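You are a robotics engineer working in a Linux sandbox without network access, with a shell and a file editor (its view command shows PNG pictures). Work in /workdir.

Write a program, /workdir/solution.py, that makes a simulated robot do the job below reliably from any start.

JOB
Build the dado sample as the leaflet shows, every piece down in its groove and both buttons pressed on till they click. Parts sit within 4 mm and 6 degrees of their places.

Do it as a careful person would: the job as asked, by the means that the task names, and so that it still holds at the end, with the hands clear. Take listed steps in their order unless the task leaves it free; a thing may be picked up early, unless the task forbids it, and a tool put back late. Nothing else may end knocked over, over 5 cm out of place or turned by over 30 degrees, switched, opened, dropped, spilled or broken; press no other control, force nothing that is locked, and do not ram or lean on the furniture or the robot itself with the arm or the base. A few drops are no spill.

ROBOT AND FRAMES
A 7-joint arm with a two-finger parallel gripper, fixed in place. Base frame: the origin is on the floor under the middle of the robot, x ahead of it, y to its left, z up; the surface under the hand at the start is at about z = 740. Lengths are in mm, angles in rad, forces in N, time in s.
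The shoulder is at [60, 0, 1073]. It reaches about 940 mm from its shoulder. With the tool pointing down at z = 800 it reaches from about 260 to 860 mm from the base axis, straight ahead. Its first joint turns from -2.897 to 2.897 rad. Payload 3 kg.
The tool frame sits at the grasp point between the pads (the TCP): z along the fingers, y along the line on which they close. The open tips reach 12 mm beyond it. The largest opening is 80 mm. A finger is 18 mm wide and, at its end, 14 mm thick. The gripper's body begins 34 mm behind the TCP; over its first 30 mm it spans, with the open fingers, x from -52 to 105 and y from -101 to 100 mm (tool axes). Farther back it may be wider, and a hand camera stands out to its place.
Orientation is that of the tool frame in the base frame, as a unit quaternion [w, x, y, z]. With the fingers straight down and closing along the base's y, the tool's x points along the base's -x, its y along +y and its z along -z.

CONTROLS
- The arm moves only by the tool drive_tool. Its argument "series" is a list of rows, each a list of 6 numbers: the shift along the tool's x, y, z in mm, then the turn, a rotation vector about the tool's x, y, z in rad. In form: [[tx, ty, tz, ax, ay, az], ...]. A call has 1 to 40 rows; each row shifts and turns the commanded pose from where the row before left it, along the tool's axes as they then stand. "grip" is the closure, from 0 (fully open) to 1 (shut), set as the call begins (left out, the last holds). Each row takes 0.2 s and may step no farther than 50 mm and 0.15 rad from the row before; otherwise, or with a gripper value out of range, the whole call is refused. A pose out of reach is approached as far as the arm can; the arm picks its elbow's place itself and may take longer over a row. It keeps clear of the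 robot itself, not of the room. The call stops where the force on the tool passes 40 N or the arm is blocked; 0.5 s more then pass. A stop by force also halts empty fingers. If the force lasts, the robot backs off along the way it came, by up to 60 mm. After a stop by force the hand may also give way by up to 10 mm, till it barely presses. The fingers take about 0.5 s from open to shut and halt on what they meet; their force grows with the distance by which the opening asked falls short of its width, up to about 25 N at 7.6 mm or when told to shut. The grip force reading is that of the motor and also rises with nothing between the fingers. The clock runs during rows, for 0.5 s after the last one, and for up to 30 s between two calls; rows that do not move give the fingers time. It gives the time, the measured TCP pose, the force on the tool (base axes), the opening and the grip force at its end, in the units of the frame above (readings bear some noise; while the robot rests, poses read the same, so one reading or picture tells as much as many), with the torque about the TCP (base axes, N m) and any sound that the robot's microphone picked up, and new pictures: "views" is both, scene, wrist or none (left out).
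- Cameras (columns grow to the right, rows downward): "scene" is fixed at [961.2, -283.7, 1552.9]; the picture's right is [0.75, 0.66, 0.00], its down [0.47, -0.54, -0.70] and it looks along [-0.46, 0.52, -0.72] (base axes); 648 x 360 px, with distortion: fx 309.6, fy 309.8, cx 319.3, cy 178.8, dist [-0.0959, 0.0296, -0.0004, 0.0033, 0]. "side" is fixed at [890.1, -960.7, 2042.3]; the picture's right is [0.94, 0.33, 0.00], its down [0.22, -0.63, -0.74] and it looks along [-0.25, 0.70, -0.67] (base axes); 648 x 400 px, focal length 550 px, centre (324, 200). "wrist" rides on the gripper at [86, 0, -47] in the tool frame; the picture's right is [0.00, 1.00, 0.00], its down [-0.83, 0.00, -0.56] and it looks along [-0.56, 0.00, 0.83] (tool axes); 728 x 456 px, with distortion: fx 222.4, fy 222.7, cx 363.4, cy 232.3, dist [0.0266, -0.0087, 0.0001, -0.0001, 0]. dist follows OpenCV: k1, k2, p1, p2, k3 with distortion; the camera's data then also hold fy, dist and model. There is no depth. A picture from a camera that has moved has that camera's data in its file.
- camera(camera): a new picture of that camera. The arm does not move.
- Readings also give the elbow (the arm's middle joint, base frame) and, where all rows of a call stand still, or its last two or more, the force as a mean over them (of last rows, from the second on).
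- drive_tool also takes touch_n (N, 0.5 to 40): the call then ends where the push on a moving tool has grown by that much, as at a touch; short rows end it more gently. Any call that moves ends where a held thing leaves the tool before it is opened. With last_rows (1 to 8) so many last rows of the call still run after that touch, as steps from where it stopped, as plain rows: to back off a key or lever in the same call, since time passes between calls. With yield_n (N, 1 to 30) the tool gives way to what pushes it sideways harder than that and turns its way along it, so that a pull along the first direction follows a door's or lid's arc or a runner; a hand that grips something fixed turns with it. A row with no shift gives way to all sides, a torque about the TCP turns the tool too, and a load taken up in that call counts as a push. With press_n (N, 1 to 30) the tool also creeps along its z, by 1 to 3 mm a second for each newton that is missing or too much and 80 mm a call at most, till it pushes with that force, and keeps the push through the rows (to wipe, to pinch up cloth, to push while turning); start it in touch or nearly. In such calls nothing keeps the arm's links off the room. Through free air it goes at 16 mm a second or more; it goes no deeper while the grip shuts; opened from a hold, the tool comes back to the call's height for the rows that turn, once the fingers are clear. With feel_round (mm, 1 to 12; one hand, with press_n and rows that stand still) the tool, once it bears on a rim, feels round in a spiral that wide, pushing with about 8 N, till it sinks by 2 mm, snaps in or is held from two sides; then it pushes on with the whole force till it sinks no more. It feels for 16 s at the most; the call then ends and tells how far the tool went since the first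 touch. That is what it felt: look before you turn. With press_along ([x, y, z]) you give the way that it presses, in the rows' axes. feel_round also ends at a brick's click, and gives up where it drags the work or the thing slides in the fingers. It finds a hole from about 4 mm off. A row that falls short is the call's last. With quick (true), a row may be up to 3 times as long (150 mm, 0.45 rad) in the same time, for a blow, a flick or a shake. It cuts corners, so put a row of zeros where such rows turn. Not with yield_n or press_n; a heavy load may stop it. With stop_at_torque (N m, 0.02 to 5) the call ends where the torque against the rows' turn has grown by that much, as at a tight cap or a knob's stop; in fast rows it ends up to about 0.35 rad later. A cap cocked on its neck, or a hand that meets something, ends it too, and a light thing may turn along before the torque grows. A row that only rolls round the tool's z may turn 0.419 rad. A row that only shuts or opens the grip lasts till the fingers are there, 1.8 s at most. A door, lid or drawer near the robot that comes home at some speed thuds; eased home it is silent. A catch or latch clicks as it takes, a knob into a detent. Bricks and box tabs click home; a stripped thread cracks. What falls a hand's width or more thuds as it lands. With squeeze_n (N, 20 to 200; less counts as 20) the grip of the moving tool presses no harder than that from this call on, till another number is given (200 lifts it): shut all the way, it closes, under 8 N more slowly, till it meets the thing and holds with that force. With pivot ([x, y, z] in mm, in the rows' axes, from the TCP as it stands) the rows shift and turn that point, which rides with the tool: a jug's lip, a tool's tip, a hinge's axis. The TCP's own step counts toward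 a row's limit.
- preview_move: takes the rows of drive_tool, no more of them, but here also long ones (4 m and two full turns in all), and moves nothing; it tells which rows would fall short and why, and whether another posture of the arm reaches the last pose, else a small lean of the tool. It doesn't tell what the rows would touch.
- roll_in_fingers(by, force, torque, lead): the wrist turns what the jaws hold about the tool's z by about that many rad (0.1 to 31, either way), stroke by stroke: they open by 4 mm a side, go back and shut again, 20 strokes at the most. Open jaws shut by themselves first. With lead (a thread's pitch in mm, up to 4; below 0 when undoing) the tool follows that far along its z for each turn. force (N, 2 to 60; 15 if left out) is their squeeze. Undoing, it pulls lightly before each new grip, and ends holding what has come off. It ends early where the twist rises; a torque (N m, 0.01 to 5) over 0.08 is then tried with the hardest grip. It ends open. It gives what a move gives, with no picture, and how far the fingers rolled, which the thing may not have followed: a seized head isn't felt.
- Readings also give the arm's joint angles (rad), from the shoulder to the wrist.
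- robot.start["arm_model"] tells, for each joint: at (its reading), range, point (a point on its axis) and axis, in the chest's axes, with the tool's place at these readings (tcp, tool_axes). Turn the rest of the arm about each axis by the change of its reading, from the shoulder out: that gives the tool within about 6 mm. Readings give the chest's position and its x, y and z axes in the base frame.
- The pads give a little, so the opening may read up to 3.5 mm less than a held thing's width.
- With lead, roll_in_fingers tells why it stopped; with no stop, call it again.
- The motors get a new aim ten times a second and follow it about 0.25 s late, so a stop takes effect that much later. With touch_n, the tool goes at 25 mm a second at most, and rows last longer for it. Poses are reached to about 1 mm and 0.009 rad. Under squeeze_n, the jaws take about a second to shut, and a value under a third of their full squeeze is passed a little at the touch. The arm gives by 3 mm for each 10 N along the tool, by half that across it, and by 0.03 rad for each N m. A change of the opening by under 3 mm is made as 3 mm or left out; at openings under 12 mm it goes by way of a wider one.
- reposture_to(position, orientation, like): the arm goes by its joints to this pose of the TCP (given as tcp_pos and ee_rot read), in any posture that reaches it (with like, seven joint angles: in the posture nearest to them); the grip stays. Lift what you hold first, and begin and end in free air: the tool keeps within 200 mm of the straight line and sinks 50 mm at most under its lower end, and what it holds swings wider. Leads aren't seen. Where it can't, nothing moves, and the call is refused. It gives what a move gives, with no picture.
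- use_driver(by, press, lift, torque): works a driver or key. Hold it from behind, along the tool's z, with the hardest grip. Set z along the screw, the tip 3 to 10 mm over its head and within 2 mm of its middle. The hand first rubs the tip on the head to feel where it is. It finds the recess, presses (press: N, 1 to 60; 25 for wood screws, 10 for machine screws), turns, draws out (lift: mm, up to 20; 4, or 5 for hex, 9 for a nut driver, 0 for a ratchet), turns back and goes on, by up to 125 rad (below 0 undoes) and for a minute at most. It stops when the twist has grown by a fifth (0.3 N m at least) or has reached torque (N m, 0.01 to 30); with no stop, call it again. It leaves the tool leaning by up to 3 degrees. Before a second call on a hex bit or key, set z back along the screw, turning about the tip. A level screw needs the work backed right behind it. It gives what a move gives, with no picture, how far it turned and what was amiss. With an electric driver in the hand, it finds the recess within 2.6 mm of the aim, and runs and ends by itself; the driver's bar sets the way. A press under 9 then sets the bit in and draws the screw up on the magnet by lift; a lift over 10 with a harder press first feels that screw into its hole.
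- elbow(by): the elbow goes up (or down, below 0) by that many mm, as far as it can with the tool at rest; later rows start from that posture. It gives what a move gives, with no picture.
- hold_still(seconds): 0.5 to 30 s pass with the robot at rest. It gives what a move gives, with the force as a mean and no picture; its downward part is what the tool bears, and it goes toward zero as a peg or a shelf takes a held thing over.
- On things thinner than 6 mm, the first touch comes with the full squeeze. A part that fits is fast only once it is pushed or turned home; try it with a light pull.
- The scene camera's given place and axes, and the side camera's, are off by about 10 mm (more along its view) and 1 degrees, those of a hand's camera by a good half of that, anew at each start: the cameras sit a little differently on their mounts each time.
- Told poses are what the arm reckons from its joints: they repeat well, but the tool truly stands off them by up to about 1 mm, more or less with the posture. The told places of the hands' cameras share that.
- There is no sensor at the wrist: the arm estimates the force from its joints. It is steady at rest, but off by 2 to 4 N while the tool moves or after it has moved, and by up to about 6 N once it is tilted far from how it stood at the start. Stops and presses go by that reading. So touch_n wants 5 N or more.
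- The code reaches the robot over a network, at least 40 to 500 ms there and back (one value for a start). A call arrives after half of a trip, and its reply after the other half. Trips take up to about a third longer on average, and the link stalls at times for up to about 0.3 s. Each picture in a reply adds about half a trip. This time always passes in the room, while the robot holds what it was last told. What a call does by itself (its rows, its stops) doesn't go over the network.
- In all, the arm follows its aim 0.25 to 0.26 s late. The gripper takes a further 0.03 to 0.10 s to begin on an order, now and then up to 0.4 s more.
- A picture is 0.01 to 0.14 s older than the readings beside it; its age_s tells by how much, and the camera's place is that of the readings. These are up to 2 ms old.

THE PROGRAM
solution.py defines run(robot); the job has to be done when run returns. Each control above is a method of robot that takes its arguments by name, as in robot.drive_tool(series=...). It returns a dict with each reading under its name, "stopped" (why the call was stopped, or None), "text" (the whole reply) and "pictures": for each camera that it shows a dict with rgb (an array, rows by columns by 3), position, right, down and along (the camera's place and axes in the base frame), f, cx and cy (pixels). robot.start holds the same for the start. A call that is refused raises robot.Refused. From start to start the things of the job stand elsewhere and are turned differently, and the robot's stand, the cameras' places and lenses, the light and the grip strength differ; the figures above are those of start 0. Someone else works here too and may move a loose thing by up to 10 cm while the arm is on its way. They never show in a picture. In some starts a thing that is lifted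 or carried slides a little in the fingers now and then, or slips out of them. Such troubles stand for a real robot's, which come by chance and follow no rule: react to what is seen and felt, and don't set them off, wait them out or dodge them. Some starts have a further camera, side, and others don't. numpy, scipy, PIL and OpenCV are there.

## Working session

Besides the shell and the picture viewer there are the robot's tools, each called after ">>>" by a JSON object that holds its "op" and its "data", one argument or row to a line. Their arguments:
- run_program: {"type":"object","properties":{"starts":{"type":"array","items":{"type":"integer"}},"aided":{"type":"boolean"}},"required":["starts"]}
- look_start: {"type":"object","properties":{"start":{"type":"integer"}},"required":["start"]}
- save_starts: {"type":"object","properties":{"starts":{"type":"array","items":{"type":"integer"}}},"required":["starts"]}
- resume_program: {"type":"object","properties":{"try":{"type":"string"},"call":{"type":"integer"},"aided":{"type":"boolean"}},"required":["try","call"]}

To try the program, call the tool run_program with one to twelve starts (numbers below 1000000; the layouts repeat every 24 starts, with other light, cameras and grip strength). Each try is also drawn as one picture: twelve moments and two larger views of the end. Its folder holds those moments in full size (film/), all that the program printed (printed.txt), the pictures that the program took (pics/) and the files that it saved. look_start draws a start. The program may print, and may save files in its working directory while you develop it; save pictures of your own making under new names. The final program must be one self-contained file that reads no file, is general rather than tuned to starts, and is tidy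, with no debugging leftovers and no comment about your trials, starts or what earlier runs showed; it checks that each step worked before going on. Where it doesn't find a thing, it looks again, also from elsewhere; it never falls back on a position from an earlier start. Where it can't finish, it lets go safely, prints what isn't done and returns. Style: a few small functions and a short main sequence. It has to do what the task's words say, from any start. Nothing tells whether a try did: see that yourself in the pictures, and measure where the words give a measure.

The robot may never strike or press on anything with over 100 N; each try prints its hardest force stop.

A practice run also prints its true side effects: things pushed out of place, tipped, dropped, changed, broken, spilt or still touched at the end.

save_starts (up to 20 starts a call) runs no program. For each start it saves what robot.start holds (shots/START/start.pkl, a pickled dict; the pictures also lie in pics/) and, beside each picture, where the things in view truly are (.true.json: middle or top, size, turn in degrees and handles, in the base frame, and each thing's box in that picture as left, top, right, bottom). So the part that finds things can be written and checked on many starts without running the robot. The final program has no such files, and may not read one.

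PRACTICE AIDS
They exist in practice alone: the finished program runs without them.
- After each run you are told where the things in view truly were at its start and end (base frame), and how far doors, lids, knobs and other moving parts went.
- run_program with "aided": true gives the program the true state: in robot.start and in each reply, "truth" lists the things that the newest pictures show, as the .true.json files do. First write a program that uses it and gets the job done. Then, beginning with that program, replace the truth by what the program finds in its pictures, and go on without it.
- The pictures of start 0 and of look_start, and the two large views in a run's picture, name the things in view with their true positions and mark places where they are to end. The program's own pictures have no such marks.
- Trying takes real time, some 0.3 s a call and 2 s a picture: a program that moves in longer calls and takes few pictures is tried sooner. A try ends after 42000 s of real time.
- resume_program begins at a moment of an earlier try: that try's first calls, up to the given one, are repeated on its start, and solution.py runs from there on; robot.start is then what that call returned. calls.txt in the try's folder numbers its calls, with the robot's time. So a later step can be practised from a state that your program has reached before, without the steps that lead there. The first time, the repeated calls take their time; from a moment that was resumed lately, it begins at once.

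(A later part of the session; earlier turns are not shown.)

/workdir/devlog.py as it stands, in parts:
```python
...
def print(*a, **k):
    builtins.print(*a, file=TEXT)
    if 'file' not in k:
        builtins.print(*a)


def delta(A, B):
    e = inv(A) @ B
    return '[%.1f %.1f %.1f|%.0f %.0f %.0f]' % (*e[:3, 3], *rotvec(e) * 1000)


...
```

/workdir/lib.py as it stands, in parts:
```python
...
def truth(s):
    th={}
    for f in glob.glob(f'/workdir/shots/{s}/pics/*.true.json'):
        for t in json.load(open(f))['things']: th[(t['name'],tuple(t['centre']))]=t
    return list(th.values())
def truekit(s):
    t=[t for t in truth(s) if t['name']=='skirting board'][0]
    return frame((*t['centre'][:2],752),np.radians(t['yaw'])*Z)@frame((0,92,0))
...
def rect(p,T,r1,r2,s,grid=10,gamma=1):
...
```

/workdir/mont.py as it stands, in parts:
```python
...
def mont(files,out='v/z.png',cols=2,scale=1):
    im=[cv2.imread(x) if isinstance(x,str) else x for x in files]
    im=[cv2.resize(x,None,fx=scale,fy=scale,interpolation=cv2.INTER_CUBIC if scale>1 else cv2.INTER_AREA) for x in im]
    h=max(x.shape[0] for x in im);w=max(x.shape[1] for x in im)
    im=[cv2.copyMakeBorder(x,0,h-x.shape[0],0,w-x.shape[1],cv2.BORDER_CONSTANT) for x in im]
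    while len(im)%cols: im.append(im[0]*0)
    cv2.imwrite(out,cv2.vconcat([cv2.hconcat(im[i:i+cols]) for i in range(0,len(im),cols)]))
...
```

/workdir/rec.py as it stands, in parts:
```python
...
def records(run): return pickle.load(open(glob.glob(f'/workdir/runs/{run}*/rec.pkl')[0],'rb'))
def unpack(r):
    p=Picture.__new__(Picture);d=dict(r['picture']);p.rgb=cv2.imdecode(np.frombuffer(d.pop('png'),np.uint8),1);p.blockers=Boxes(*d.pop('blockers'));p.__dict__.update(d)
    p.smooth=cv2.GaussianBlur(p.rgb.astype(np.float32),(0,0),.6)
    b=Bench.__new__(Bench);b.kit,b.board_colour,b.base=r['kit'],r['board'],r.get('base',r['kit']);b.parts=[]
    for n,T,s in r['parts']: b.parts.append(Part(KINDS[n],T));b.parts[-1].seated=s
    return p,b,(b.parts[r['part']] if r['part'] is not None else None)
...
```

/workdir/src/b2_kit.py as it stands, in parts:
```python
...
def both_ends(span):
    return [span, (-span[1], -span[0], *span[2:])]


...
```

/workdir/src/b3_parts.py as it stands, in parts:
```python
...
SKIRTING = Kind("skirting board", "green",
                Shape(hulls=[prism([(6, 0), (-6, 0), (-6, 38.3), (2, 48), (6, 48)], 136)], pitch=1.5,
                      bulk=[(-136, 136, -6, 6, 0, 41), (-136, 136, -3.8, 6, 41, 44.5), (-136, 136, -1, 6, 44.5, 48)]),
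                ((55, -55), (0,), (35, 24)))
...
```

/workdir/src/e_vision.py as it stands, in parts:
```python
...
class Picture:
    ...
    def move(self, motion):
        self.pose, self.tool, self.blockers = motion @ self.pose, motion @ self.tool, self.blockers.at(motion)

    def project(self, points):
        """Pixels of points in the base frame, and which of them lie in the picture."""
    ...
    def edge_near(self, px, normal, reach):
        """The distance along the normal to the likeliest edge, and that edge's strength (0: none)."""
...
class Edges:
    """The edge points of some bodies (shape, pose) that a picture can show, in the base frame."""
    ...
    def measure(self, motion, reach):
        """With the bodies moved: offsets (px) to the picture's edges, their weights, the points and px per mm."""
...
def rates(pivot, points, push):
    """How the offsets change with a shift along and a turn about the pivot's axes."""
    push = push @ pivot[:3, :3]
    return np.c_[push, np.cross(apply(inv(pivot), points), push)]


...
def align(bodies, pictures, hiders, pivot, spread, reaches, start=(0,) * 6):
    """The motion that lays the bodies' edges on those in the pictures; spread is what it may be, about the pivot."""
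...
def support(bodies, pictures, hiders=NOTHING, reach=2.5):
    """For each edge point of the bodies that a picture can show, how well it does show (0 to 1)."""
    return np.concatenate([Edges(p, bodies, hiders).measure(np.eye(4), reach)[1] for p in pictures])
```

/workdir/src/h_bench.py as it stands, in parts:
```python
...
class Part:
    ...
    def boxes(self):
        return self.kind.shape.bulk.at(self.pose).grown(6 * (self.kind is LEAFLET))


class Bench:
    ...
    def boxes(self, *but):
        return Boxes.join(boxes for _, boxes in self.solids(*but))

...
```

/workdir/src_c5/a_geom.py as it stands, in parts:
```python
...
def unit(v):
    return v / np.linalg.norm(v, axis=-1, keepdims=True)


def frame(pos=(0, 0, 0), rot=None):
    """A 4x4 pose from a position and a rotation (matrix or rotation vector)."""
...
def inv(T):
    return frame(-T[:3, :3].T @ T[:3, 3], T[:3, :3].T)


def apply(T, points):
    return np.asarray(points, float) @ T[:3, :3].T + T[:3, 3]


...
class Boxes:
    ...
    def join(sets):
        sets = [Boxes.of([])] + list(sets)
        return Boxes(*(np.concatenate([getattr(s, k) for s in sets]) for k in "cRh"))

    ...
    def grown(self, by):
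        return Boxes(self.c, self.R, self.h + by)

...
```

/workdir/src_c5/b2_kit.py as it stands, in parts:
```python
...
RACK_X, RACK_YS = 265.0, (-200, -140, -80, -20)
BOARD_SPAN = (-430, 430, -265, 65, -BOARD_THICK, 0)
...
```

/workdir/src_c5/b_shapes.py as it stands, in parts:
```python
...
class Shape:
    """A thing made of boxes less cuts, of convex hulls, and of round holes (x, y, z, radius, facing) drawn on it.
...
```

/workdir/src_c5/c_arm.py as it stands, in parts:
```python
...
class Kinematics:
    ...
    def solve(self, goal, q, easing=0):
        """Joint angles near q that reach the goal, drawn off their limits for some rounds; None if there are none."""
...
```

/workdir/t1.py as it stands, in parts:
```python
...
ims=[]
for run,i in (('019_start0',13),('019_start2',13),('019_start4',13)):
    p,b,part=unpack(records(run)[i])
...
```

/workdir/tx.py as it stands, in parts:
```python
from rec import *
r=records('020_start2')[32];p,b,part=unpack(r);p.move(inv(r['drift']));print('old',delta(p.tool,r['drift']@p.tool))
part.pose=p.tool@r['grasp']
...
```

View /workdir/v/z.png

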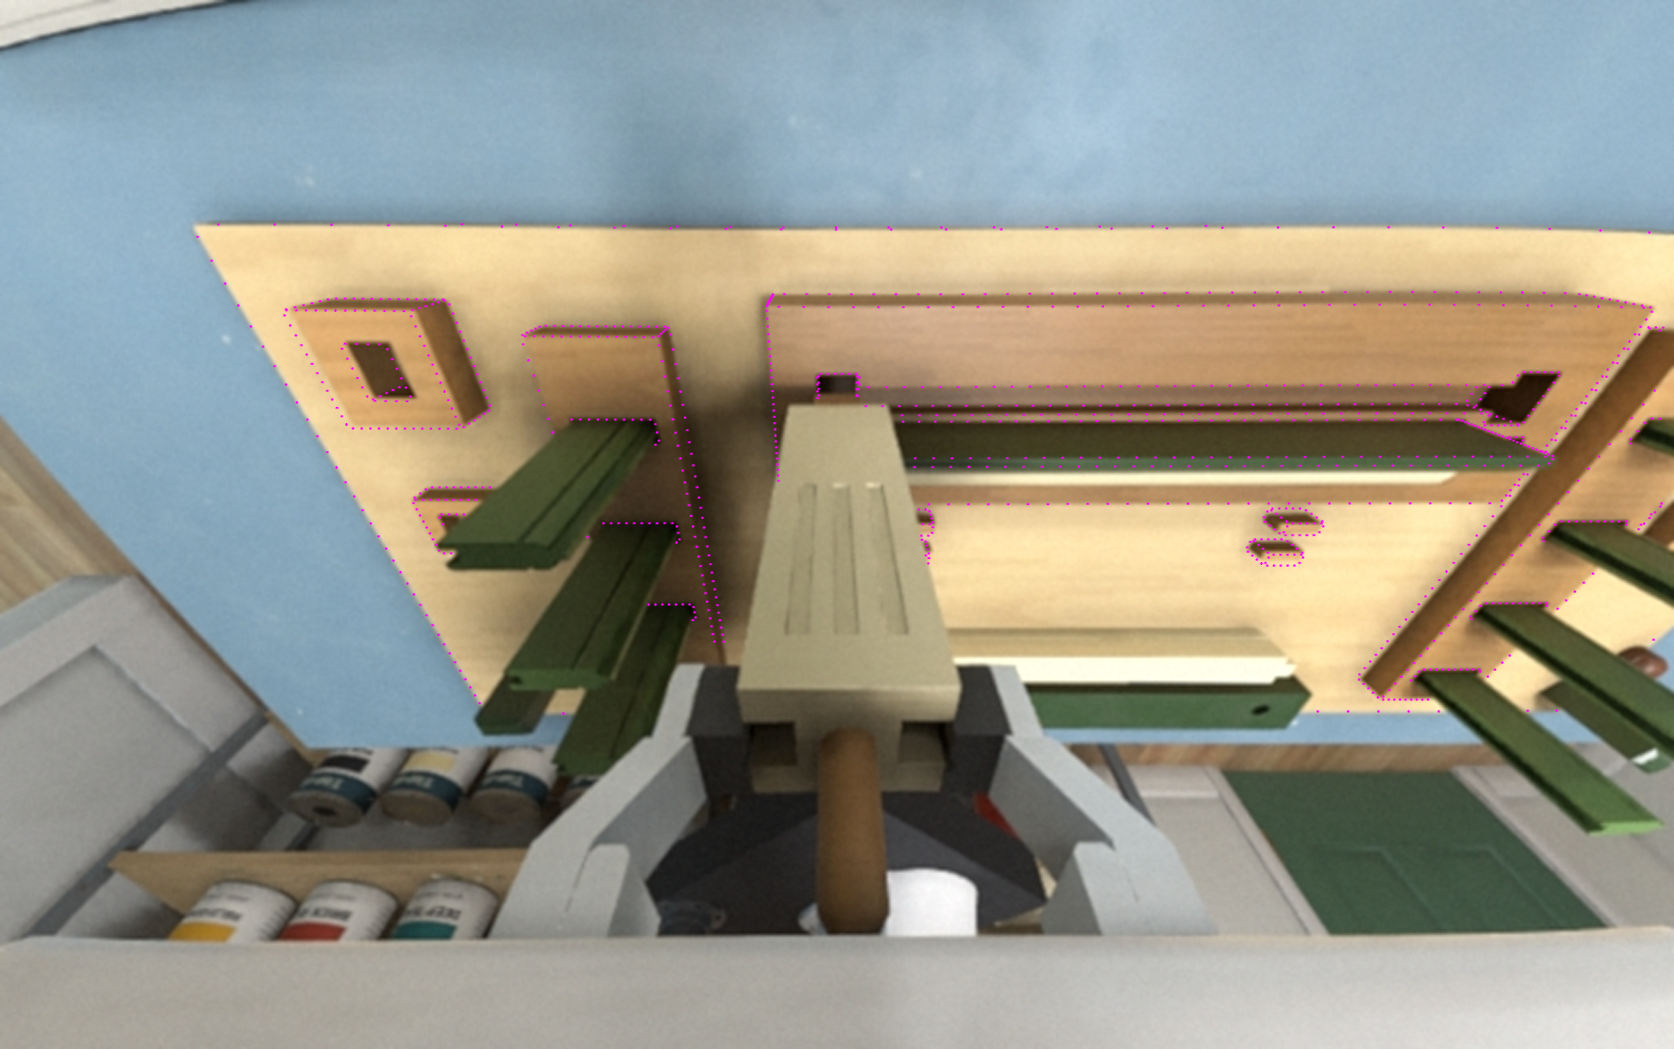

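```bash
cd /workdir; export OMP_NUM_THREADS=1; cat > t16.py <<'E'
from rec import *
from collections import defaultdict
acc=defaultdict(lambda:[np.zeros((3,3)),np.zeros(3),0,0])
for run,lim in (('020_start0',39),('020_start2',60),('020_start3',70),('020_start4',60),('019_start2',60),('019_start3',60),('019_start4',60)):
  for i,r in enumerate(records(run)[:lim]):
    if r['tag']=='survey': continue
    p,b,part=unpack(r)
    for nm,sh in (('B',BASE),('F',FITTINGS)):
        e=Edges(p,[(sh,b.kit)],b.boxes())
        if not len(e.points): continue
        off,w,pts,push=e.measure(np.eye(4),3)
        pts=apply(inv(b.kit),pts);push=push@b.kit[:3,:3];ways=np.abs(e.ways@b.kit[:3,:3]).argmax(1)
        for o,ww,q,n,k in zip(off,w,pts,push,ways):
            if np.linalg.norm(n)<0.9 or k==2: continue
            if q[0]<0: q=q*(-1,1,1);n=n*(-1,1,1)
            key=(nm,'xy'[1-k],round(q[1-k],1),round(q[2],1), 0 if k==0 and nm=='B' and abs(q[1])>0 and q[0]<139 else 0)
            a=acc[key];a[0]+=ww*np.outer(n,n);a[1]+=ww*n*o;a[2]+=ww;a[3]+=1
for key in sorted(acc):
    A,v,w,n=acc[key]
    if w<40: continue
    j='xy'.index(key[1]);ix=[j,2];s=np.linalg.solve(A[np.ix_(ix,ix)]+w*np.diag([.001,.05]),v[ix])
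    print(*key[:4],'n',int(w),'shown %.2f'%(w/n),'d %.2f dz %.2f'%tuple(s),'only %.2f'%(v[j]/A[j,j]))
E
python t16.py
```

```text
B x 133.8 25.0 n 52 shown 0.26 d -0.15 dz 0.82 only -0.07
B x 133.8 30.0 n 260 shown 0.35 d 0.03 dz 0.19 only 0.02
B x 136.8 20.0 n 94 shown 0.36 d 0.06 dz 0.59 only 0.12
B x 136.8 30.0 n 319 shown 0.45 d 0.03 dz 0.19 only 0.03
B x 139.9 20.0 n 67 shown 0.32 d -0.11 dz -0.06 only -0.11
B x 139.9 30.0 n 319 shown 0.33 d -0.06 dz 0.04 only -0.06
B x 146.5 18.0 n 104 shown 0.23 d -0.06 dz 0.47 only 0.00
B x 146.5 30.0 n 217 shown 0.32 d -0.11 dz 0.53 only -0.04
B x 165.5 8.0 n 184 shown 0.52 d -0.08 dz 0.07 only -0.06
B x 165.5 30.0 n 487 shown 0.58 d -0.15 dz 0.20 only -0.05
B x 172.1 20.0 n 167 shown 0.51 d -0.12 dz 0.45 only 0.06
B x 172.1 30.0 n 352 shown 0.54 d -0.10 dz 0.25 only 0.00
B x 186.0 30.0 n 1859 shown 0.45 d -0.29 dz 0.28 only -0.14
B y -55.0 0.0 n 357 shown 0.26 d 0.42 dz -0.37 only 0.24
B y -55.0 30.0 n 2618 shown 0.69 d -0.10 dz 0.11 only -0.08
B y -41.0 25.0 n 56 shown 0.62 d -0.17 dz 0.18 only -0.18
B y -41.0 30.0 n 1297 shown 0.51 d 0.01 dz 0.16 only 0.08
B y -35.6 20.0 n 173 shown 0.47 d 0.08 dz -0.16 only 0.09
B y -35.6 30.0 n 772 shown 0.56 d 0.10 dz 0.31 only 0.13
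B y -25.8 25.0 n 885 shown 0.80 d 0.01 dz 0.04 only 0.03
B y -25.8 30.0 n 873 shown 0.61 d -0.18 dz -0.02 only -0.19
B y -23.0 30.0 n 1073 shown 0.54 d -0.10 dz 0.38 only 0.01
B y -18.4 20.0 n 582 shown 0.62 d -0.25 dz 0.42 only -0.07
B y -18.4 30.0 n 1155 shown 0.75 d -0.13 dz -0.01 only -0.14
B y -12.5 30.0 n 358 shown 0.49 d 0.14 dz 0.29 only 0.22
B y -9.8 20.0 n 1331 shown 0.66 d -0.18 dz 0.22 only -0.09
B y -9.8 30.0 n 2167 shown 0.79 d -0.22 dz 0.12 only -0.16
B y -6.6 18.0 n 359 shown 0.90 d 0.03 dz 0.09 only 0.00
B y -6.6 30.0 n 1469 shown 0.49 d 0.19 dz 0.23 only 0.26
B y 6.6 18.0 n 1998 shown 0.77 d -0.09 dz 0.16 only -0.02
B y 6.6 30.0 n 3196 shown 0.89 d -0.07 dz 0.04 only -0.05
B y 12.5 8.0 n 258 shown 0.56 d -0.20 dz -0.10 only -0.24
B y 12.5 30.0 n 489 shown 0.78 d -0.15 dz 0.14 only -0.08
B y 40.0 0.0 n 351 shown 0.75 d -0.25 dz -0.00 only -0.25
B y 40.0 30.0 n 2585 shown 0.72 d 0.15 dz 0.06 only 0.20
F x 100.0 0.0 n 112 shown 0.43 d -0.29 dz 0.31 only -0.07
F x 100.0 16.0 n 50 shown 0.07 d -0.22 dz -0.11 only -0.18
F x 120.0 0.0 n 75 shown 0.20 d 0.01 dz -0.10 only 0.03
F x 120.0 16.0 n 84 shown 0.12 d 0.01 dz -0.04 only 0.01
F x 235.0 0.0 n 832 shown 0.31 d 0.03 dz 0.52 only 0.38
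F x 235.0 20.0 n 1298 shown 0.37 d -0.11 dz -0.18 only -0.24
F x 244.0 20.0 n 526 shown 0.49 d -0.02 dz -0.11 only -0.10
F x 286.0 20.0 n 166 shown 0.50 d 0.02 dz -0.05 only 0.03
F x 295.0 0.0 n 231 shown 0.39 d -0.22 dz -0.08 only -0.15
F x 295.0 20.0 n 760 shown 0.36 d -0.02 dz -0.17 only -0.06
F x 334.0 0.0 n 209 shown 0.24 d 0.33 dz 0.61 only 0.72
F x 334.0 14.0 n 256 shown 0.46 d 0.10 dz 0.06 only 0.12
F x 334.0 26.0 n 103 shown 0.13 d -0.07 dz -0.39 only -0.16
F x 343.8 14.0 n 127 shown 0.52 d 0.05 dz 0.27 only 0.08
F x 350.4 26.0 n 79 shown 0.19 d 0.05 dz -0.40 only -0.10
F x 376.2 14.0 n 175 shown 0.64 d 0.06 dz 0.14 only 0.09
F x 386.0 0.0 n 136 shown 0.38 d -0.12 dz 0.16 only -0.17
F x 386.0 14.0 n 315 shown 0.55 d 0.05 dz 0.16 only 0.09
F x 386.0 26.0 n 85 shown 0.09 d -0.08 dz -0.55 only 0.04
F x 430.0 -12.0 n 76 shown 0.18 d -0.24 dz -0.17 only -0.18
F x 430.0 0.0 n 1390 shown 0.82 d 0.00 dz 0.02 only 0.01
F y -265.0 0.0 n 426 shown 0.69 d 0.11 dz 0.23 only 0.05
F y -225.0 0.0 n 130 shown 0.39 d 0.28 dz 0.01 only 0.28
F y -225.0 20.0 n 684 shown 0.56 d 0.00 dz -0.27 only 0.05
F y -206.6 20.0 n 180 shown 0.52 d -0.06 dz -0.15 only -0.07
F y -193.4 20.0 n 270 shown 0.72 d 0.08 dz -0.07 only 0.10
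F y -146.6 20.0 n 193 shown 0.45 d -0.22 dz -0.23 only -0.28
F y -133.4 20.0 n 104 shown 0.55 d 0.04 dz -0.48 only 0.16
F y -107.0 0.0 n 125 shown 0.31 d 0.19 dz -0.38 only 0.10
F y -107.0 16.0 n 224 shown 0.28 d 0.21 dz -0.18 only 0.16
F y -99.0 0.0 n 75 shown 0.29 d -0.00 dz 0.82 only -0.26
F y -99.0 16.0 n 110 shown 0.14 d -0.01 dz -0.54 only -0.07
F y -98.0 0.0 n 246 shown 0.71 d 0.03 dz 0.19 only 0.11
F y -98.0 14.0 n 383 shown 0.69 d 0.01 dz 0.13 only 0.04
F y -88.6 14.0 n 242 shown 0.69 d -0.10 dz 0.23 only -0.06
F y -86.6 20.0 n 211 shown 0.47 d -0.02 dz -0.17 only -0.10
F y -85.0 0.0 n 64 shown 0.44 d 0.07 dz 0.01 only 0.07
F y -85.0 16.0 n 71 shown 0.11 d 0.03 dz -0.08 only 0.04
F y -77.0 16.0 n 232 shown 0.28 d -0.30 dz -0.39 only -0.08
F y -73.4 20.0 n 152 shown 0.51 d 0.16 dz -0.34 only -0.03
F y -71.4 0.0 n 63 shown 0.55 d 0.42 dz -0.15 only 0.34
F y -71.4 14.0 n 265 shown 0.73 d 0.11 dz 0.06 only 0.13
F y -62.0 0.0 n 56 shown 0.39 d -0.14 dz 0.26 only -0.23
F y -62.0 14.0 n 286 shown 0.44 d 0.03 dz 0.12 only 0.02
F y -26.6 20.0 n 263 shown 0.43 d -0.11 dz -0.22 only -0.23
F y -16.0 0.0 n 169 shown 0.36 d 0.18 dz 0.22 only 0.29
F y -16.0 26.0 n 124 shown 0.17 d 0.08 dz -1.16 only -0.04
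F y -13.4 20.0 n 110 shown 0.37 d 0.28 dz -0.60 only 0.18
F y -2.6 26.0 n 49 shown 0.21 d 0.19 dz -0.55 only 0.07
F y 22.6 26.0 n 43 shown 0.25 d 0.17 dz -1.20 only 0.10
F y 25.0 0.0 n 172 shown 0.78 d -0.20 dz 0.08 only -0.21
F y 25.0 20.0 n 307 shown 0.31 d 0.00 dz -0.38 only -0.06
F y 36.0 0.0 n 139 shown 0.78 d -0.26 dz -0.02 only -0.26
F y 36.0 26.0 n 165 shown 0.32 d 0.18 dz -0.41 only 0.14
F y 65.0 0.0 n 976 shown 0.75 d -0.07 dz -0.13 only -0.13
```

```bash
cd /workdir; export OMP_NUM_THREADS=1; cat > t17.py <<'E'
from rec import *
for run,lim in (('020_start0',39),('020_start2',44),('020_start3',50),('020_start4',60)):
  A=np.zeros((5,5));v=np.zeros(5);sk=[]
  for i,r in enumerate(records(run)[:lim]):
    p,b,part=unpack(r)
    e=Edges(p,[(FITTINGS,b.kit),(BASE,b.kit)],b.boxes())
    if len(e.points)<50: continue
    off,w,pts,push=e.measure(np.eye(4),3)
    px=p.project(pts)[0];t=p.project(pts+.1*e.ways)[0]-px;n=unit(t[:,::-1]*(1,-1));u=(px-p.centre)/222
    Jl=np.c_[n*u*222*1e-3,n,(n*u).sum(1)*(u*u).sum(1)*222*1e-3];Jp=rates(p.tool,pts,push)
    H=Jp.T@(Jp*w[:,None])+np.diag(1/np.array([.5]*3+[.002]*3)**2);G=Jl.T@(Jp*w[:,None])@np.linalg.inv(H)
    A+=Jl.T@(Jl*w[:,None])-G@Jp.T@(Jl*w[:,None]);v+=Jl.T@(w*off)-G@Jp.T@(w*off)
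    for q in b.parts:
        if q.seated and q.kind is SKIRTING:
            e=Edges(p,[q.body],b.boxes());
            if len(e.points)<5: continue
            off,w,pts,push=e.measure(np.eye(4),4);pts=apply(inv(b.kit),pts);n=push@b.kit[:3,0]
            for s in (-1,1):
                m=pts[:,0]*s>135.9
                if w[m].sum()>12: sk.append((s,(w*n*off)[m].sum()/(w*n*n)[m].sum(),np.abs(n[m]).mean()))
  print(run,'dfx,dfy (permil), dcx,dcy, dk1(1e-3)',np.linalg.solve(A,v),p.focal)
  print('  skirting ends',[(s,round(d,1),round(n,1)) for s,d,n in np.array(sk).tolist()][:24])
E
python t17.py
```

```text
020_start0 dfx,dfy (permil), dcx,dcy, dk1(1e-3) [ 0.24 -0.76  0.04  0.01  0.11] [222.4 222.7]
  skirting ends [(-1.0, -0.5, 0.2), (1.0, -0.9, 0.4), (1.0, -0.7, 0.4), (1.0, -0.7, 0.4), (1.0, 0.0, 0.6), (1.0, 0.2, 1.1), (1.0, 0.2, 1.2), (1.0, -0.1, 1.0), (-1.0, 0.3, 0.5), (-1.0, -0.4, 0.9), (-1.0, -0.1, 1.0), (-1.0, 0.1, 0.9)]
020_start2 dfx,dfy (permil), dcx,dcy, dk1(1e-3) [ 0.92 -0.4   0.08  0.02 -0.09] [222.4 222.7]
  skirting ends [(-1.0, 0.4, 0.2), (1.0, -0.8, 0.1), (1.0, 0.0, 0.4), (1.0, 0.2, 0.4), (1.0, 0.6, 0.4), (1.0, 0.4, 0.4), (1.0, -0.2, 0.8), (-1.0, 0.0, 0.9), (-1.0, 0.3, 0.9)]
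020_start3 dfx,dfy (permil), dcx,dcy, dk1(1e-3) [ 0.53  0.01  0.1   0.1  -0.07] [222.4 222.7]
  skirting ends [(-1.0, 1.4, 0.4), (1.0, 0.1, 0.4), (1.0, 0.7, 0.4), (1.0, 0.1, 0.4), (1.0, 0.1, 1.0), (1.0, 0.2, 1.0), (-1.0, 0.1, 0.1), (-1.0, 0.7, 0.6), (-1.0, 1.7, 0.1)]
020_start4 dfx,dfy (permil), dcx,dcy, dk1(1e-3) [-0.19 -0.36 -0.14  0.08 -0.06] [222.4 222.7]
  skirting ends [(-1.0, -0.0, 0.1), (1.0, -0.7, 0.4), (1.0, 0.2, 0.4), (1.0, 0.8, 0.4), (1.0, 0.6, 0.4), (1.0, 0.0, 1.2), (1.0, -0.0, 1.2), (-1.0, -0.7, 0.3), (-1.0, -0.8, 0.3), (-1.0, -0.4, 0.3)]
```

```bash
cd /workdir; export OMP_NUM_THREADS=1; cat > tx.py <<'E'
from rec import *
r=records('020_start2')[32];p,b,part=unpack(r)
print([(q.kind.name,delta(b.kit,q.pose)) for q in b.parts if q.seated])
for dx in (-1,0,1,2,3):
  for nm,body in [('F',(FITTINGS,b.kit)),('B',(BASE,b.kit))]+[(q.kind.name[:4],q.body) for q in b.parts if q.seated]:
    e=Edges(p,[body],b.boxes())
    if len(e.points)<3: continue
    off,w,pts,push=e.measure(frame(dx*b.kit[:3,0]),2.5);n=push@b.kit[:3,0];pts=apply(inv(b.kit),pts)
    s=''
    for sg in (-1,1):
        m=pts[:,0]*sg>0;s+=' | info %.0f want %.2f'%((w*n*n)[m].sum(),dx+(w*n*off)[m].sum()/((w*n*n)[m].sum()+1e-9))
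    print(dx,nm,len(w),'%.0f'%w.sum(),s)
E
python tx.py
```

```text
[('skirting board', '[0.0 -16.4 20.0|0 0 0]'), ('shoe moulding', '[0.0 -33.4 25.0|0 0 0]')]
-1 F 634 242  | info 28 want -0.62 | info 14 want -0.57
-1 B 381 200  | info 4 want -0.89 | info 1 want 0.30
-1 skir 99 36  | info 0 want 2.02 | info 2 want -0.37
0 F 634 286  | info 44 want 0.04 | info 16 want -0.16
0 B 381 208  | info 9 want 0.32 | info 2 want 1.39
0 skir 99 40  | info 0 want 3.00 | info 3 want -0.11
1 F 634 227  | info 29 want 0.62 | info 9 want 0.62
1 B 381 235  | info 20 want 1.03 | info 9 want 1.66
1 skir 99 33  | info 0 want 4.02 | info 2 want 0.22
2 F 634 196  | info 22 want 1.84 | info 7 want 1.98
2 B 381 236  | info 7 want 1.63 | info 15 want 1.83
2 skir 99 28  | info 0 want 5.05 | info 1 want 1.09
3 F 634 195  | info 18 want 2.64 | info 10 want 3.25
3 B 381 217  | info 4 want 2.76 | info 7 want 2.43
3 skir 99 25  | info 0 want 6.06 | info 1 want 2.43
```

```bash
cd /workdir; export OMP_NUM_THREADS=1; cat > tx.py <<'E'
from rec import *
for s in (0,2):
  K=truekit(s)
  print([(t['name'][:9],apply(inv(K),t['centre']).round(1).tolist(),t.get('size')) for t in truth(s) if 'bead' not in t['name'] or abs(apply(inv(K),t['centre'])[1]+20)<5 ])
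  print(delta(K,records('020_start%d'%s)[20]['kit']))
r=records('020_start2')[32];p,b,part=unpack(r)
mont([rect(p,b.kit@frame((0,0,30)),(-200,-130),(-20,50),11,10,.7),rect(p,b.kit@frame((0,0,20)),(-300,-230),(-40,30),11,10,.7)],cols=2)
E
python tx.py
```

```text
[('beadboard', [-265.2, -20.6, 61.0], [41.0, 12.0, 122.0]), ('fluted po', [-338.0, 56.5, 89.0], [36.0, 30.0, 178.0]), ('plinth bl', [-338.0, -186.8, 31.0], [31.0, 16.0, 62.0]), ('beadboard', [265.2, -20.6, 61.0], [41.0, 12.0, 122.0]), ('fluted po', [219.2, 80.5, 77.0], [36.0, 30.0, 178.0]), ('plinth bl', [325.3, 49.4, 31.0], [31.0, 16.0, 62.0]), ('skirting ', [0.0, -92.0, 24.0], [272.0, 12.0, 48.0]), ('shoe moul', [0.7, -136.5, 9.0], [266.0, 14.0, 19.0]), ('grooved t', [0.7, -184.6, 14.0], [290.0, 24.0, 28.0]), ('chair rai', [0.0, -243.3, 9.0], [370.0, 46.0, 18.0])]
[0.4 -1.2 -1.4|1 1 -1]
[('beadboard', [-264.5, -19.9, 61.0], [41.0, 12.0, 122.0]), ('fluted po', [-408.0, 50.1, 89.0], [36.0, 30.0, 178.0]), ('plinth bl', [-360.6, -196.7, 31.0], [31.0, 16.0, 62.0]), ('beadboard', [265.2, -19.2, 61.0], [41.0, 12.0, 122.0]), ('fluted po', [422.1, 40.2, 89.0], [36.0, 30.0, 178.0]), ('plinth bl', [396.7, -239.8, 31.0], [31.0, 16.0, 62.0]), ('skirting ', [0.0, -92.0, 24.0], [272.0, 12.0, 48.0]), ('shoe moul', [0.0, -135.8, 9.0], [266.0, 14.0, 19.0]), ('grooved t', [0.0, -183.9, 14.0], [290.0, 24.0, 28.0]), ('chair rai', [0.7, -242.6, 9.0], [370.0, 46.0, 18.0])]
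[1.3 -0.6 -0.4|1 -0 -0]
```

View /workdir/v/z.png

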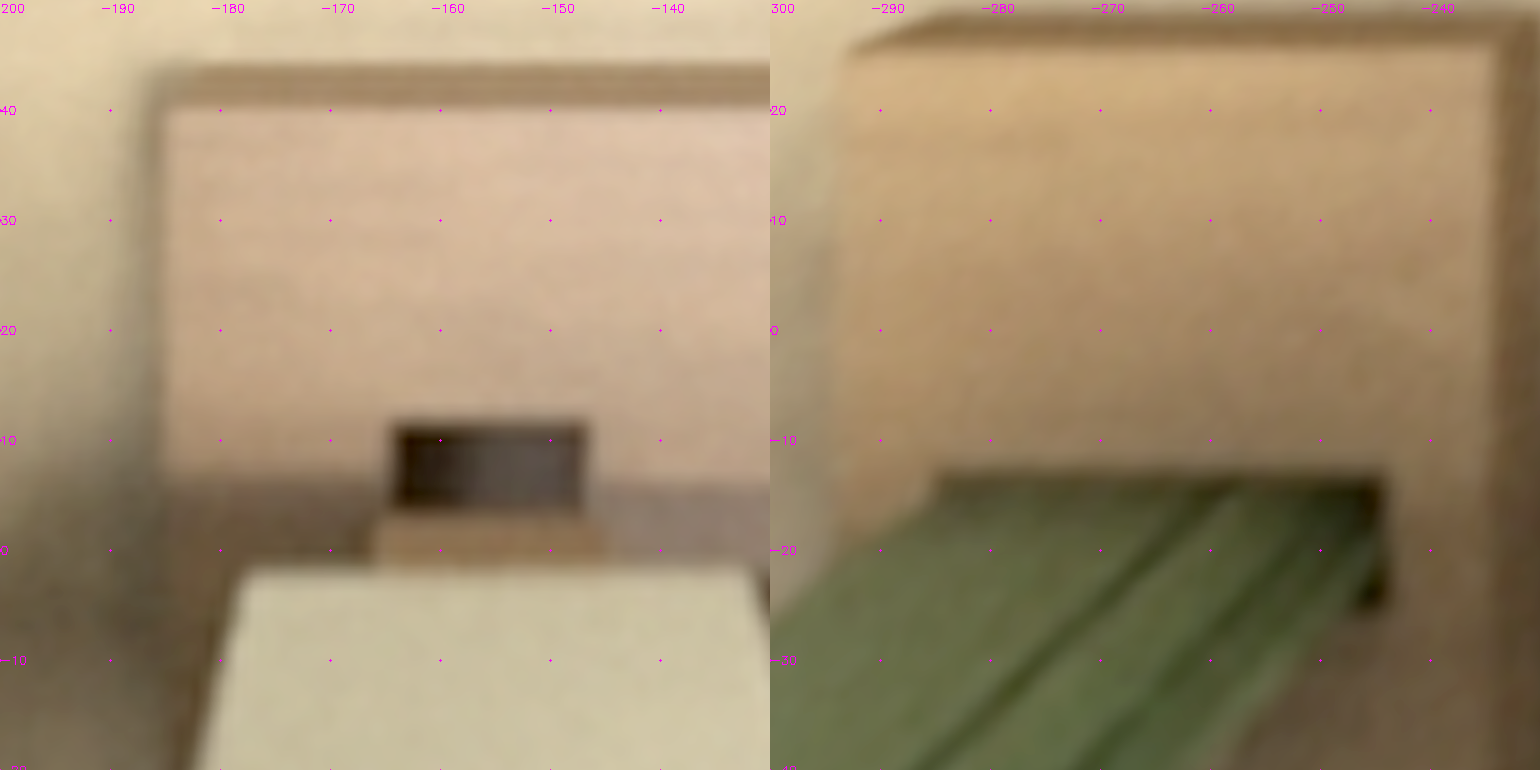

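```bash
cd /workdir; export OMP_NUM_THREADS=1; cat > t16.py <<'E'
from rec import *
from collections import defaultdict
acc=defaultdict(list)
for run,lim in (('020_start0',39),('020_start2',60),('020_start3',70),('020_start4',60),('019_start2',60),('019_start3',60),('019_start4',60)):
  for i,r in enumerate(records(run)[:lim]):
    if r['tag']=='survey': continue
    p,b,part=unpack(r)
    for nm,sh in (('B',BASE),('F',FITTINGS)):
        e=Edges(p,[(sh,b.kit)],b.boxes())
        if not len(e.points): continue
        off,w,pts,push=e.measure(np.eye(4),5);px=p.project(pts)[0];t=p.project(pts+.1*e.ways)[0]-px;st=p.edge_near(px,unit(t[:,::-1]*(1,-1)),5)[1]
        pts=apply(inv(b.kit),pts);push=push@b.kit[:3,:3];ways=np.abs(e.ways@b.kit[:3,:3]).argmax(1)
        for o,ww,q,n,k in zip(off,st,pts,push,ways):
            if k==2 or abs(n[1-k])<1.0 or ww<1.5 or q[2]<13 and q[0]<400: continue
            if q[0]<0: q=q*(-1,1,1);n=n*(-1,1,1)
            acc[(nm,'xy'[1-k],round(q[1-k],1),round(q[2],1))].append(o/n[1-k])
print(' ; '.join('%s%s %g/%g n%d %.1f %.1f %.1f'%(*key,len(a),*np.percentile(a,(25,50,75))) for key,a in sorted(acc.items()) if len(a)>120))
E
python t16.py
```

```text
Bx 133.8/25 n156 -0.5 -0.3 1.0 ; Bx 133.8/30 n551 -0.7 -0.1 0.2 ; Bx 136.8/20 n161 0.1 0.3 0.5 ; Bx 136.8/30 n493 -0.6 -0.0 0.2 ; Bx 139.9/20 n162 -0.9 -0.7 -0.3 ; Bx 139.9/30 n695 -0.5 -0.2 0.2 ; Bx 146.5/18 n203 -0.7 -0.3 0.3 ; Bx 146.5/30 n463 -0.6 -0.1 0.3 ; Bx 165.5/30 n442 -0.8 -0.4 -0.0 ; Bx 172.1/20 n187 -0.5 0.0 0.3 ; Bx 172.1/30 n325 -0.7 -0.2 0.1 ; Bx 186/30 n1950 -1.2 -0.6 -0.2 ; By -55/30 n2099 -0.3 -0.1 -0.0 ; By -41/30 n847 -0.0 0.2 1.5 ; By -35.6/20 n328 -0.0 0.1 0.2 ; By -35.6/30 n939 0.1 0.3 0.4 ; By -25.8/25 n736 -0.1 0.0 0.1 ; By -25.8/30 n993 -0.4 -0.3 -0.2 ; By -23/30 n1402 -0.3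 -0.0 0.2 ; By -18.4/20 n543 -0.3 -0.1 0.1 ; By -18.4/30 n862 -0.3 -0.2 -0.1 ; By -12.5/30 n359 0.2 0.4 0.6 ; By -9.8/20 n1049 -0.2 -0.2 0.1 ; By -9.8/30 n1360 -0.2 -0.2 -0.1 ; By -6.6/30 n1573 0.2 0.4 0.5 ; By 6.6/18 n1484 -0.1 -0.0 0.1 ; By 6.6/30 n2251 -0.2 -0.1 0.0 ; By 12.5/30 n387 -0.3 -0.2 -0.1 ; By 40/30 n2282 0.1 0.3 0.4 ; Fx 100/16 n245 -1.9 -1.2 -0.4 ; Fx 120/16 n243 0.3 1.1 1.7 ; Fx 235/20 n1023 -1.0 -0.3 -0.0 ; Fx 244/20 n357 -0.6 -0.1 0.3 ; Fx 286/20 n126 -0.3 0.1 0.7 ; Fx 295/20 n521 -0.4 -0.0 0.4 ; Fx 334/26 n157 -2.1 -0.9 0.1 ; Fx 386/14 n166 -0.3 -0.0 0.2 ; Fx 386/26 n170 0.0 0.5 1.3 ; Fy -225/20 n504 -0.3 -0.0 0.1 ; Fy -206.6/20 n222 -0.4 -0.0 0.6 ; Fy -193.4/20 n306 -0.0 0.1 0.4 ; Fy -146.6/20 n176 -0.6 -0.3 0.0 ; Fy -107/16 n390 -0.2 0.5 0.9 ; Fy -99/16 n344 -1.6 -1.2 0.6 ; Fy -98/14 n259 -0.2 -0.0 0.4 ; Fy -88.6/14 n164 -0.5 -0.2 -0.0 ; Fy -86.6/20 n237 -0.9 -0.1 0.3 ; Fy -85/16 n299 0.4 1.6 1.9 ; Fy -77/16 n515 -0.7 -0.4 -0.0 ; Fy -73.4/20 n217 -0.3 0.1 0.6 ; Fy -71.4/14 n139 -0.1 0.1 0.3 ; Fy -62/14 n191 -0.2 0.0 0.2 ; Fy -26.6/20 n365 -1.1 -0.7 -0.2 ; Fy -16/26 n219 -2.1 -0.5 0.1 ; Fy 25/20 n257 -0.2 0.1 0.4 ; Fy 36/26 n204 0.2 0.5 0.7
```

```bash
cd /workdir; export OMP_NUM_THREADS=1; cat > t16.py <<'E'
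from rec import *
D=[]
for run,lim in (('020_start0',39),('020_start2',44),('020_start3',50),('020_start4',45)):
  for i,r in enumerate(records(run)[:lim]):
    if r['tag']!='survey' and i%2: p,b,part=unpack(r);D.append((p,b.kit,b.boxes().grown(-2.5)))
def merit(spans,cuts=()):
    sh=Shape(spans,cuts,pitch=3);w=np.concatenate([support([(sh,K)],[p],h) for p,K,h in D if p.project(apply(K,sh.points))[1].sum()>20 and len(Edges(p,[(sh,K)],h).points)]);return w.mean()
def scan(name,f,v):
    v=list(v)
    for rnd in range(2):
      for k in range(len(v)):
        c=[(merit(*f(*v[:k],v[k]+d,*v[k+1:])),v[k]+d) for d in ((-2,-1,0,1,2) if rnd==0 else (-1,-.5,0,.5,1))];m,v[k]=max(c)
      print(name,v,'%.2f'%m,flush=True)
scan('peg',lambda h,x0,x1,a,b,c,d:(both_ends((x0,x1,a,b,0,h))+both_ends((x0,x1,c,d,0,h)),),(16,100,120,-85,-77,-107,-99))
scan('holder',lambda h,x0,x1,a,b:(both_ends((x0,x1,a,b,0,h)),both_ends((350.4,369.6,-2.6,22.6,0,h))),(26,334,386,-16,36))
scan('rack',lambda h,x0,x1:(both_ends((x0,x1,-225,25,0,h)),),(20,235,295))
scan('base',lambda x:([(-x,x,-55,40,0,30)],),(186,))
E
time python t16.py
```

```text
peg [16, 100, 121, -85, -77, -105, -100] 0.22
peg [15, 100, 121.5, -84, -78, -105, -100] 0.25
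holder [24, 335, 385, -16, 36] 0.44
holder [23, 335, 386, -16, 36] 0.54
rack [18, 236, 295] 0.44
rack [18, 235.5, 295] 0.46
base [185] 0.51
base [185] 0.51
real	0m28.128s
user	0m27.532s
sys	0m0.472s
```

```bash
cd /workdir; export OMP_NUM_THREADS=1; cat > t16.py <<'E'
from rec import *
D=[]
for run,lim in (('020_start0',39),('020_start2',44),('020_start3',50),('020_start4',45),('018_start11',30)):
  for i,r in enumerate(records(run)[:lim]):
    if r['tag']!='survey' and i%2: p,b,part=unpack(r);D.append((p,b.kit,b.boxes().grown(-3.5)))
V=dict(peg=[15,100,121,-84,-78,-106,-100],post=[23,335,385,-16,36,350.4,369.6,-2.6,22.6],pli=[14,334,386,-98,-62,343.8,376.2,-88.6,-71.4],rack=[18,235,295,-225,25,244,286,6.6])
F=dict(peg=lambda h,x0,x1,a,b,c,d:(both_ends((x0,x1,a,b,0,h))+both_ends((x0,x1,c,d,0,h)),[]),
 post=lambda h,x0,x1,a,b,u0,u1,c,d:(both_ends((x0,x1,a,b,0,h)),both_ends((u0,u1,c,d,0,h))),
 rack=lambda h,x0,x1,a,b,u0,u1,w:(both_ends((x0,x1,a,b,0,h)),[s for y in RACK_YS for s in both_ends((u0,u1,y-w,y+w,0,h))]))
F['pli']=F['post']
def merit(spans,cuts=()):
    sh=Shape(spans,cuts,pitch=3);w=[]
    for p,K,h in D:
        if p.project(apply(K,sh.corners))[1].sum()>1:
            e=Edges(p,[(sh,K)],h)
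            if len(e.points): w.append(e.measure(np.eye(4),2.5)[1])
    return np.concatenate(w).mean()
B2=Shape([(-185,185,-55,40,0,30)],[(-146.5,146.5,-6.6,6.6,18,30)])
for rnd in range(3):
    S=[F[k](*V[k]) for k in V];FI=Shape([BOARD_SPAN]+sum((s[0] for s in S),[]),sum((s[1] for s in S),[]),pitch=4)
    for p,K,h in D: p.move(inv(align([(FI,K),(B2,K)],[p],h,p.tool,[.6]*3+[.002]*3,(4,3,2.5,2.5,2))))
    for name,v in V.items():
        for k in range(len(v)):
            c=[(merit(*F[name](*v[:k],v[k]+d,*v[k+1:])),round(v[k]+d,2)) for d in np.array((-2,-1,0,1,2))*(.8,.4,.2)[rnd]];m,v[k]=max(c)
        print(name,[float(x) for x in v],'%.2f'%m,flush=True)
E
time python t16.py
```

```text
peg [14.2, 98.4, 121.0, -84.0, -79.6, -105.2, -100.0] 0.31
post [22.2, 335.0, 386.6, -16.0, 36.0, 351.2, 369.6, -2.6, 22.6] 0.62
pli [14.0, 334.8, 386.0, -98.0, -62.0, 343.8, 376.2, -88.6, -71.4] 0.59
rack [18.0, 235.0, 295.0, -225.0, 25.0, 244.0, 286.0, 6.6] 0.64
peg [13.8, 98.4, 121.0, -84.0, -79.6, -104.8, -99.6] 0.36
post [22.2, 334.6, 386.6, -15.6, 36.0, 351.2, 370.0, -2.6, 22.6] 0.67
pli [14.0, 334.4, 386.4, -98.0, -62.0, 344.2, 376.6, -89.0, -71.4] 0.60
rack [18.0, 235.0, 295.0, -225.0, 25.0, 244.0, 286.0, 6.6] 0.65
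peg [13.6, 98.4, 121.2, -84.0, -79.6, -104.8, -99.6] 0.37
post [22.2, 334.6, 386.6, -15.8, 36.0, 351.2, 370.0, -2.4, 22.6] 0.68
pli [13.8, 334.6, 386.4, -98.0, -62.2, 344.2, 376.6, -88.8, -71.2] 0.62
rack [18.0, 235.2, 295.0, -224.8, 25.0, 244.2, 286.2, 6.6] 0.66
real	1m15.715s
user	1m14.452s
sys	0m0.407s
```

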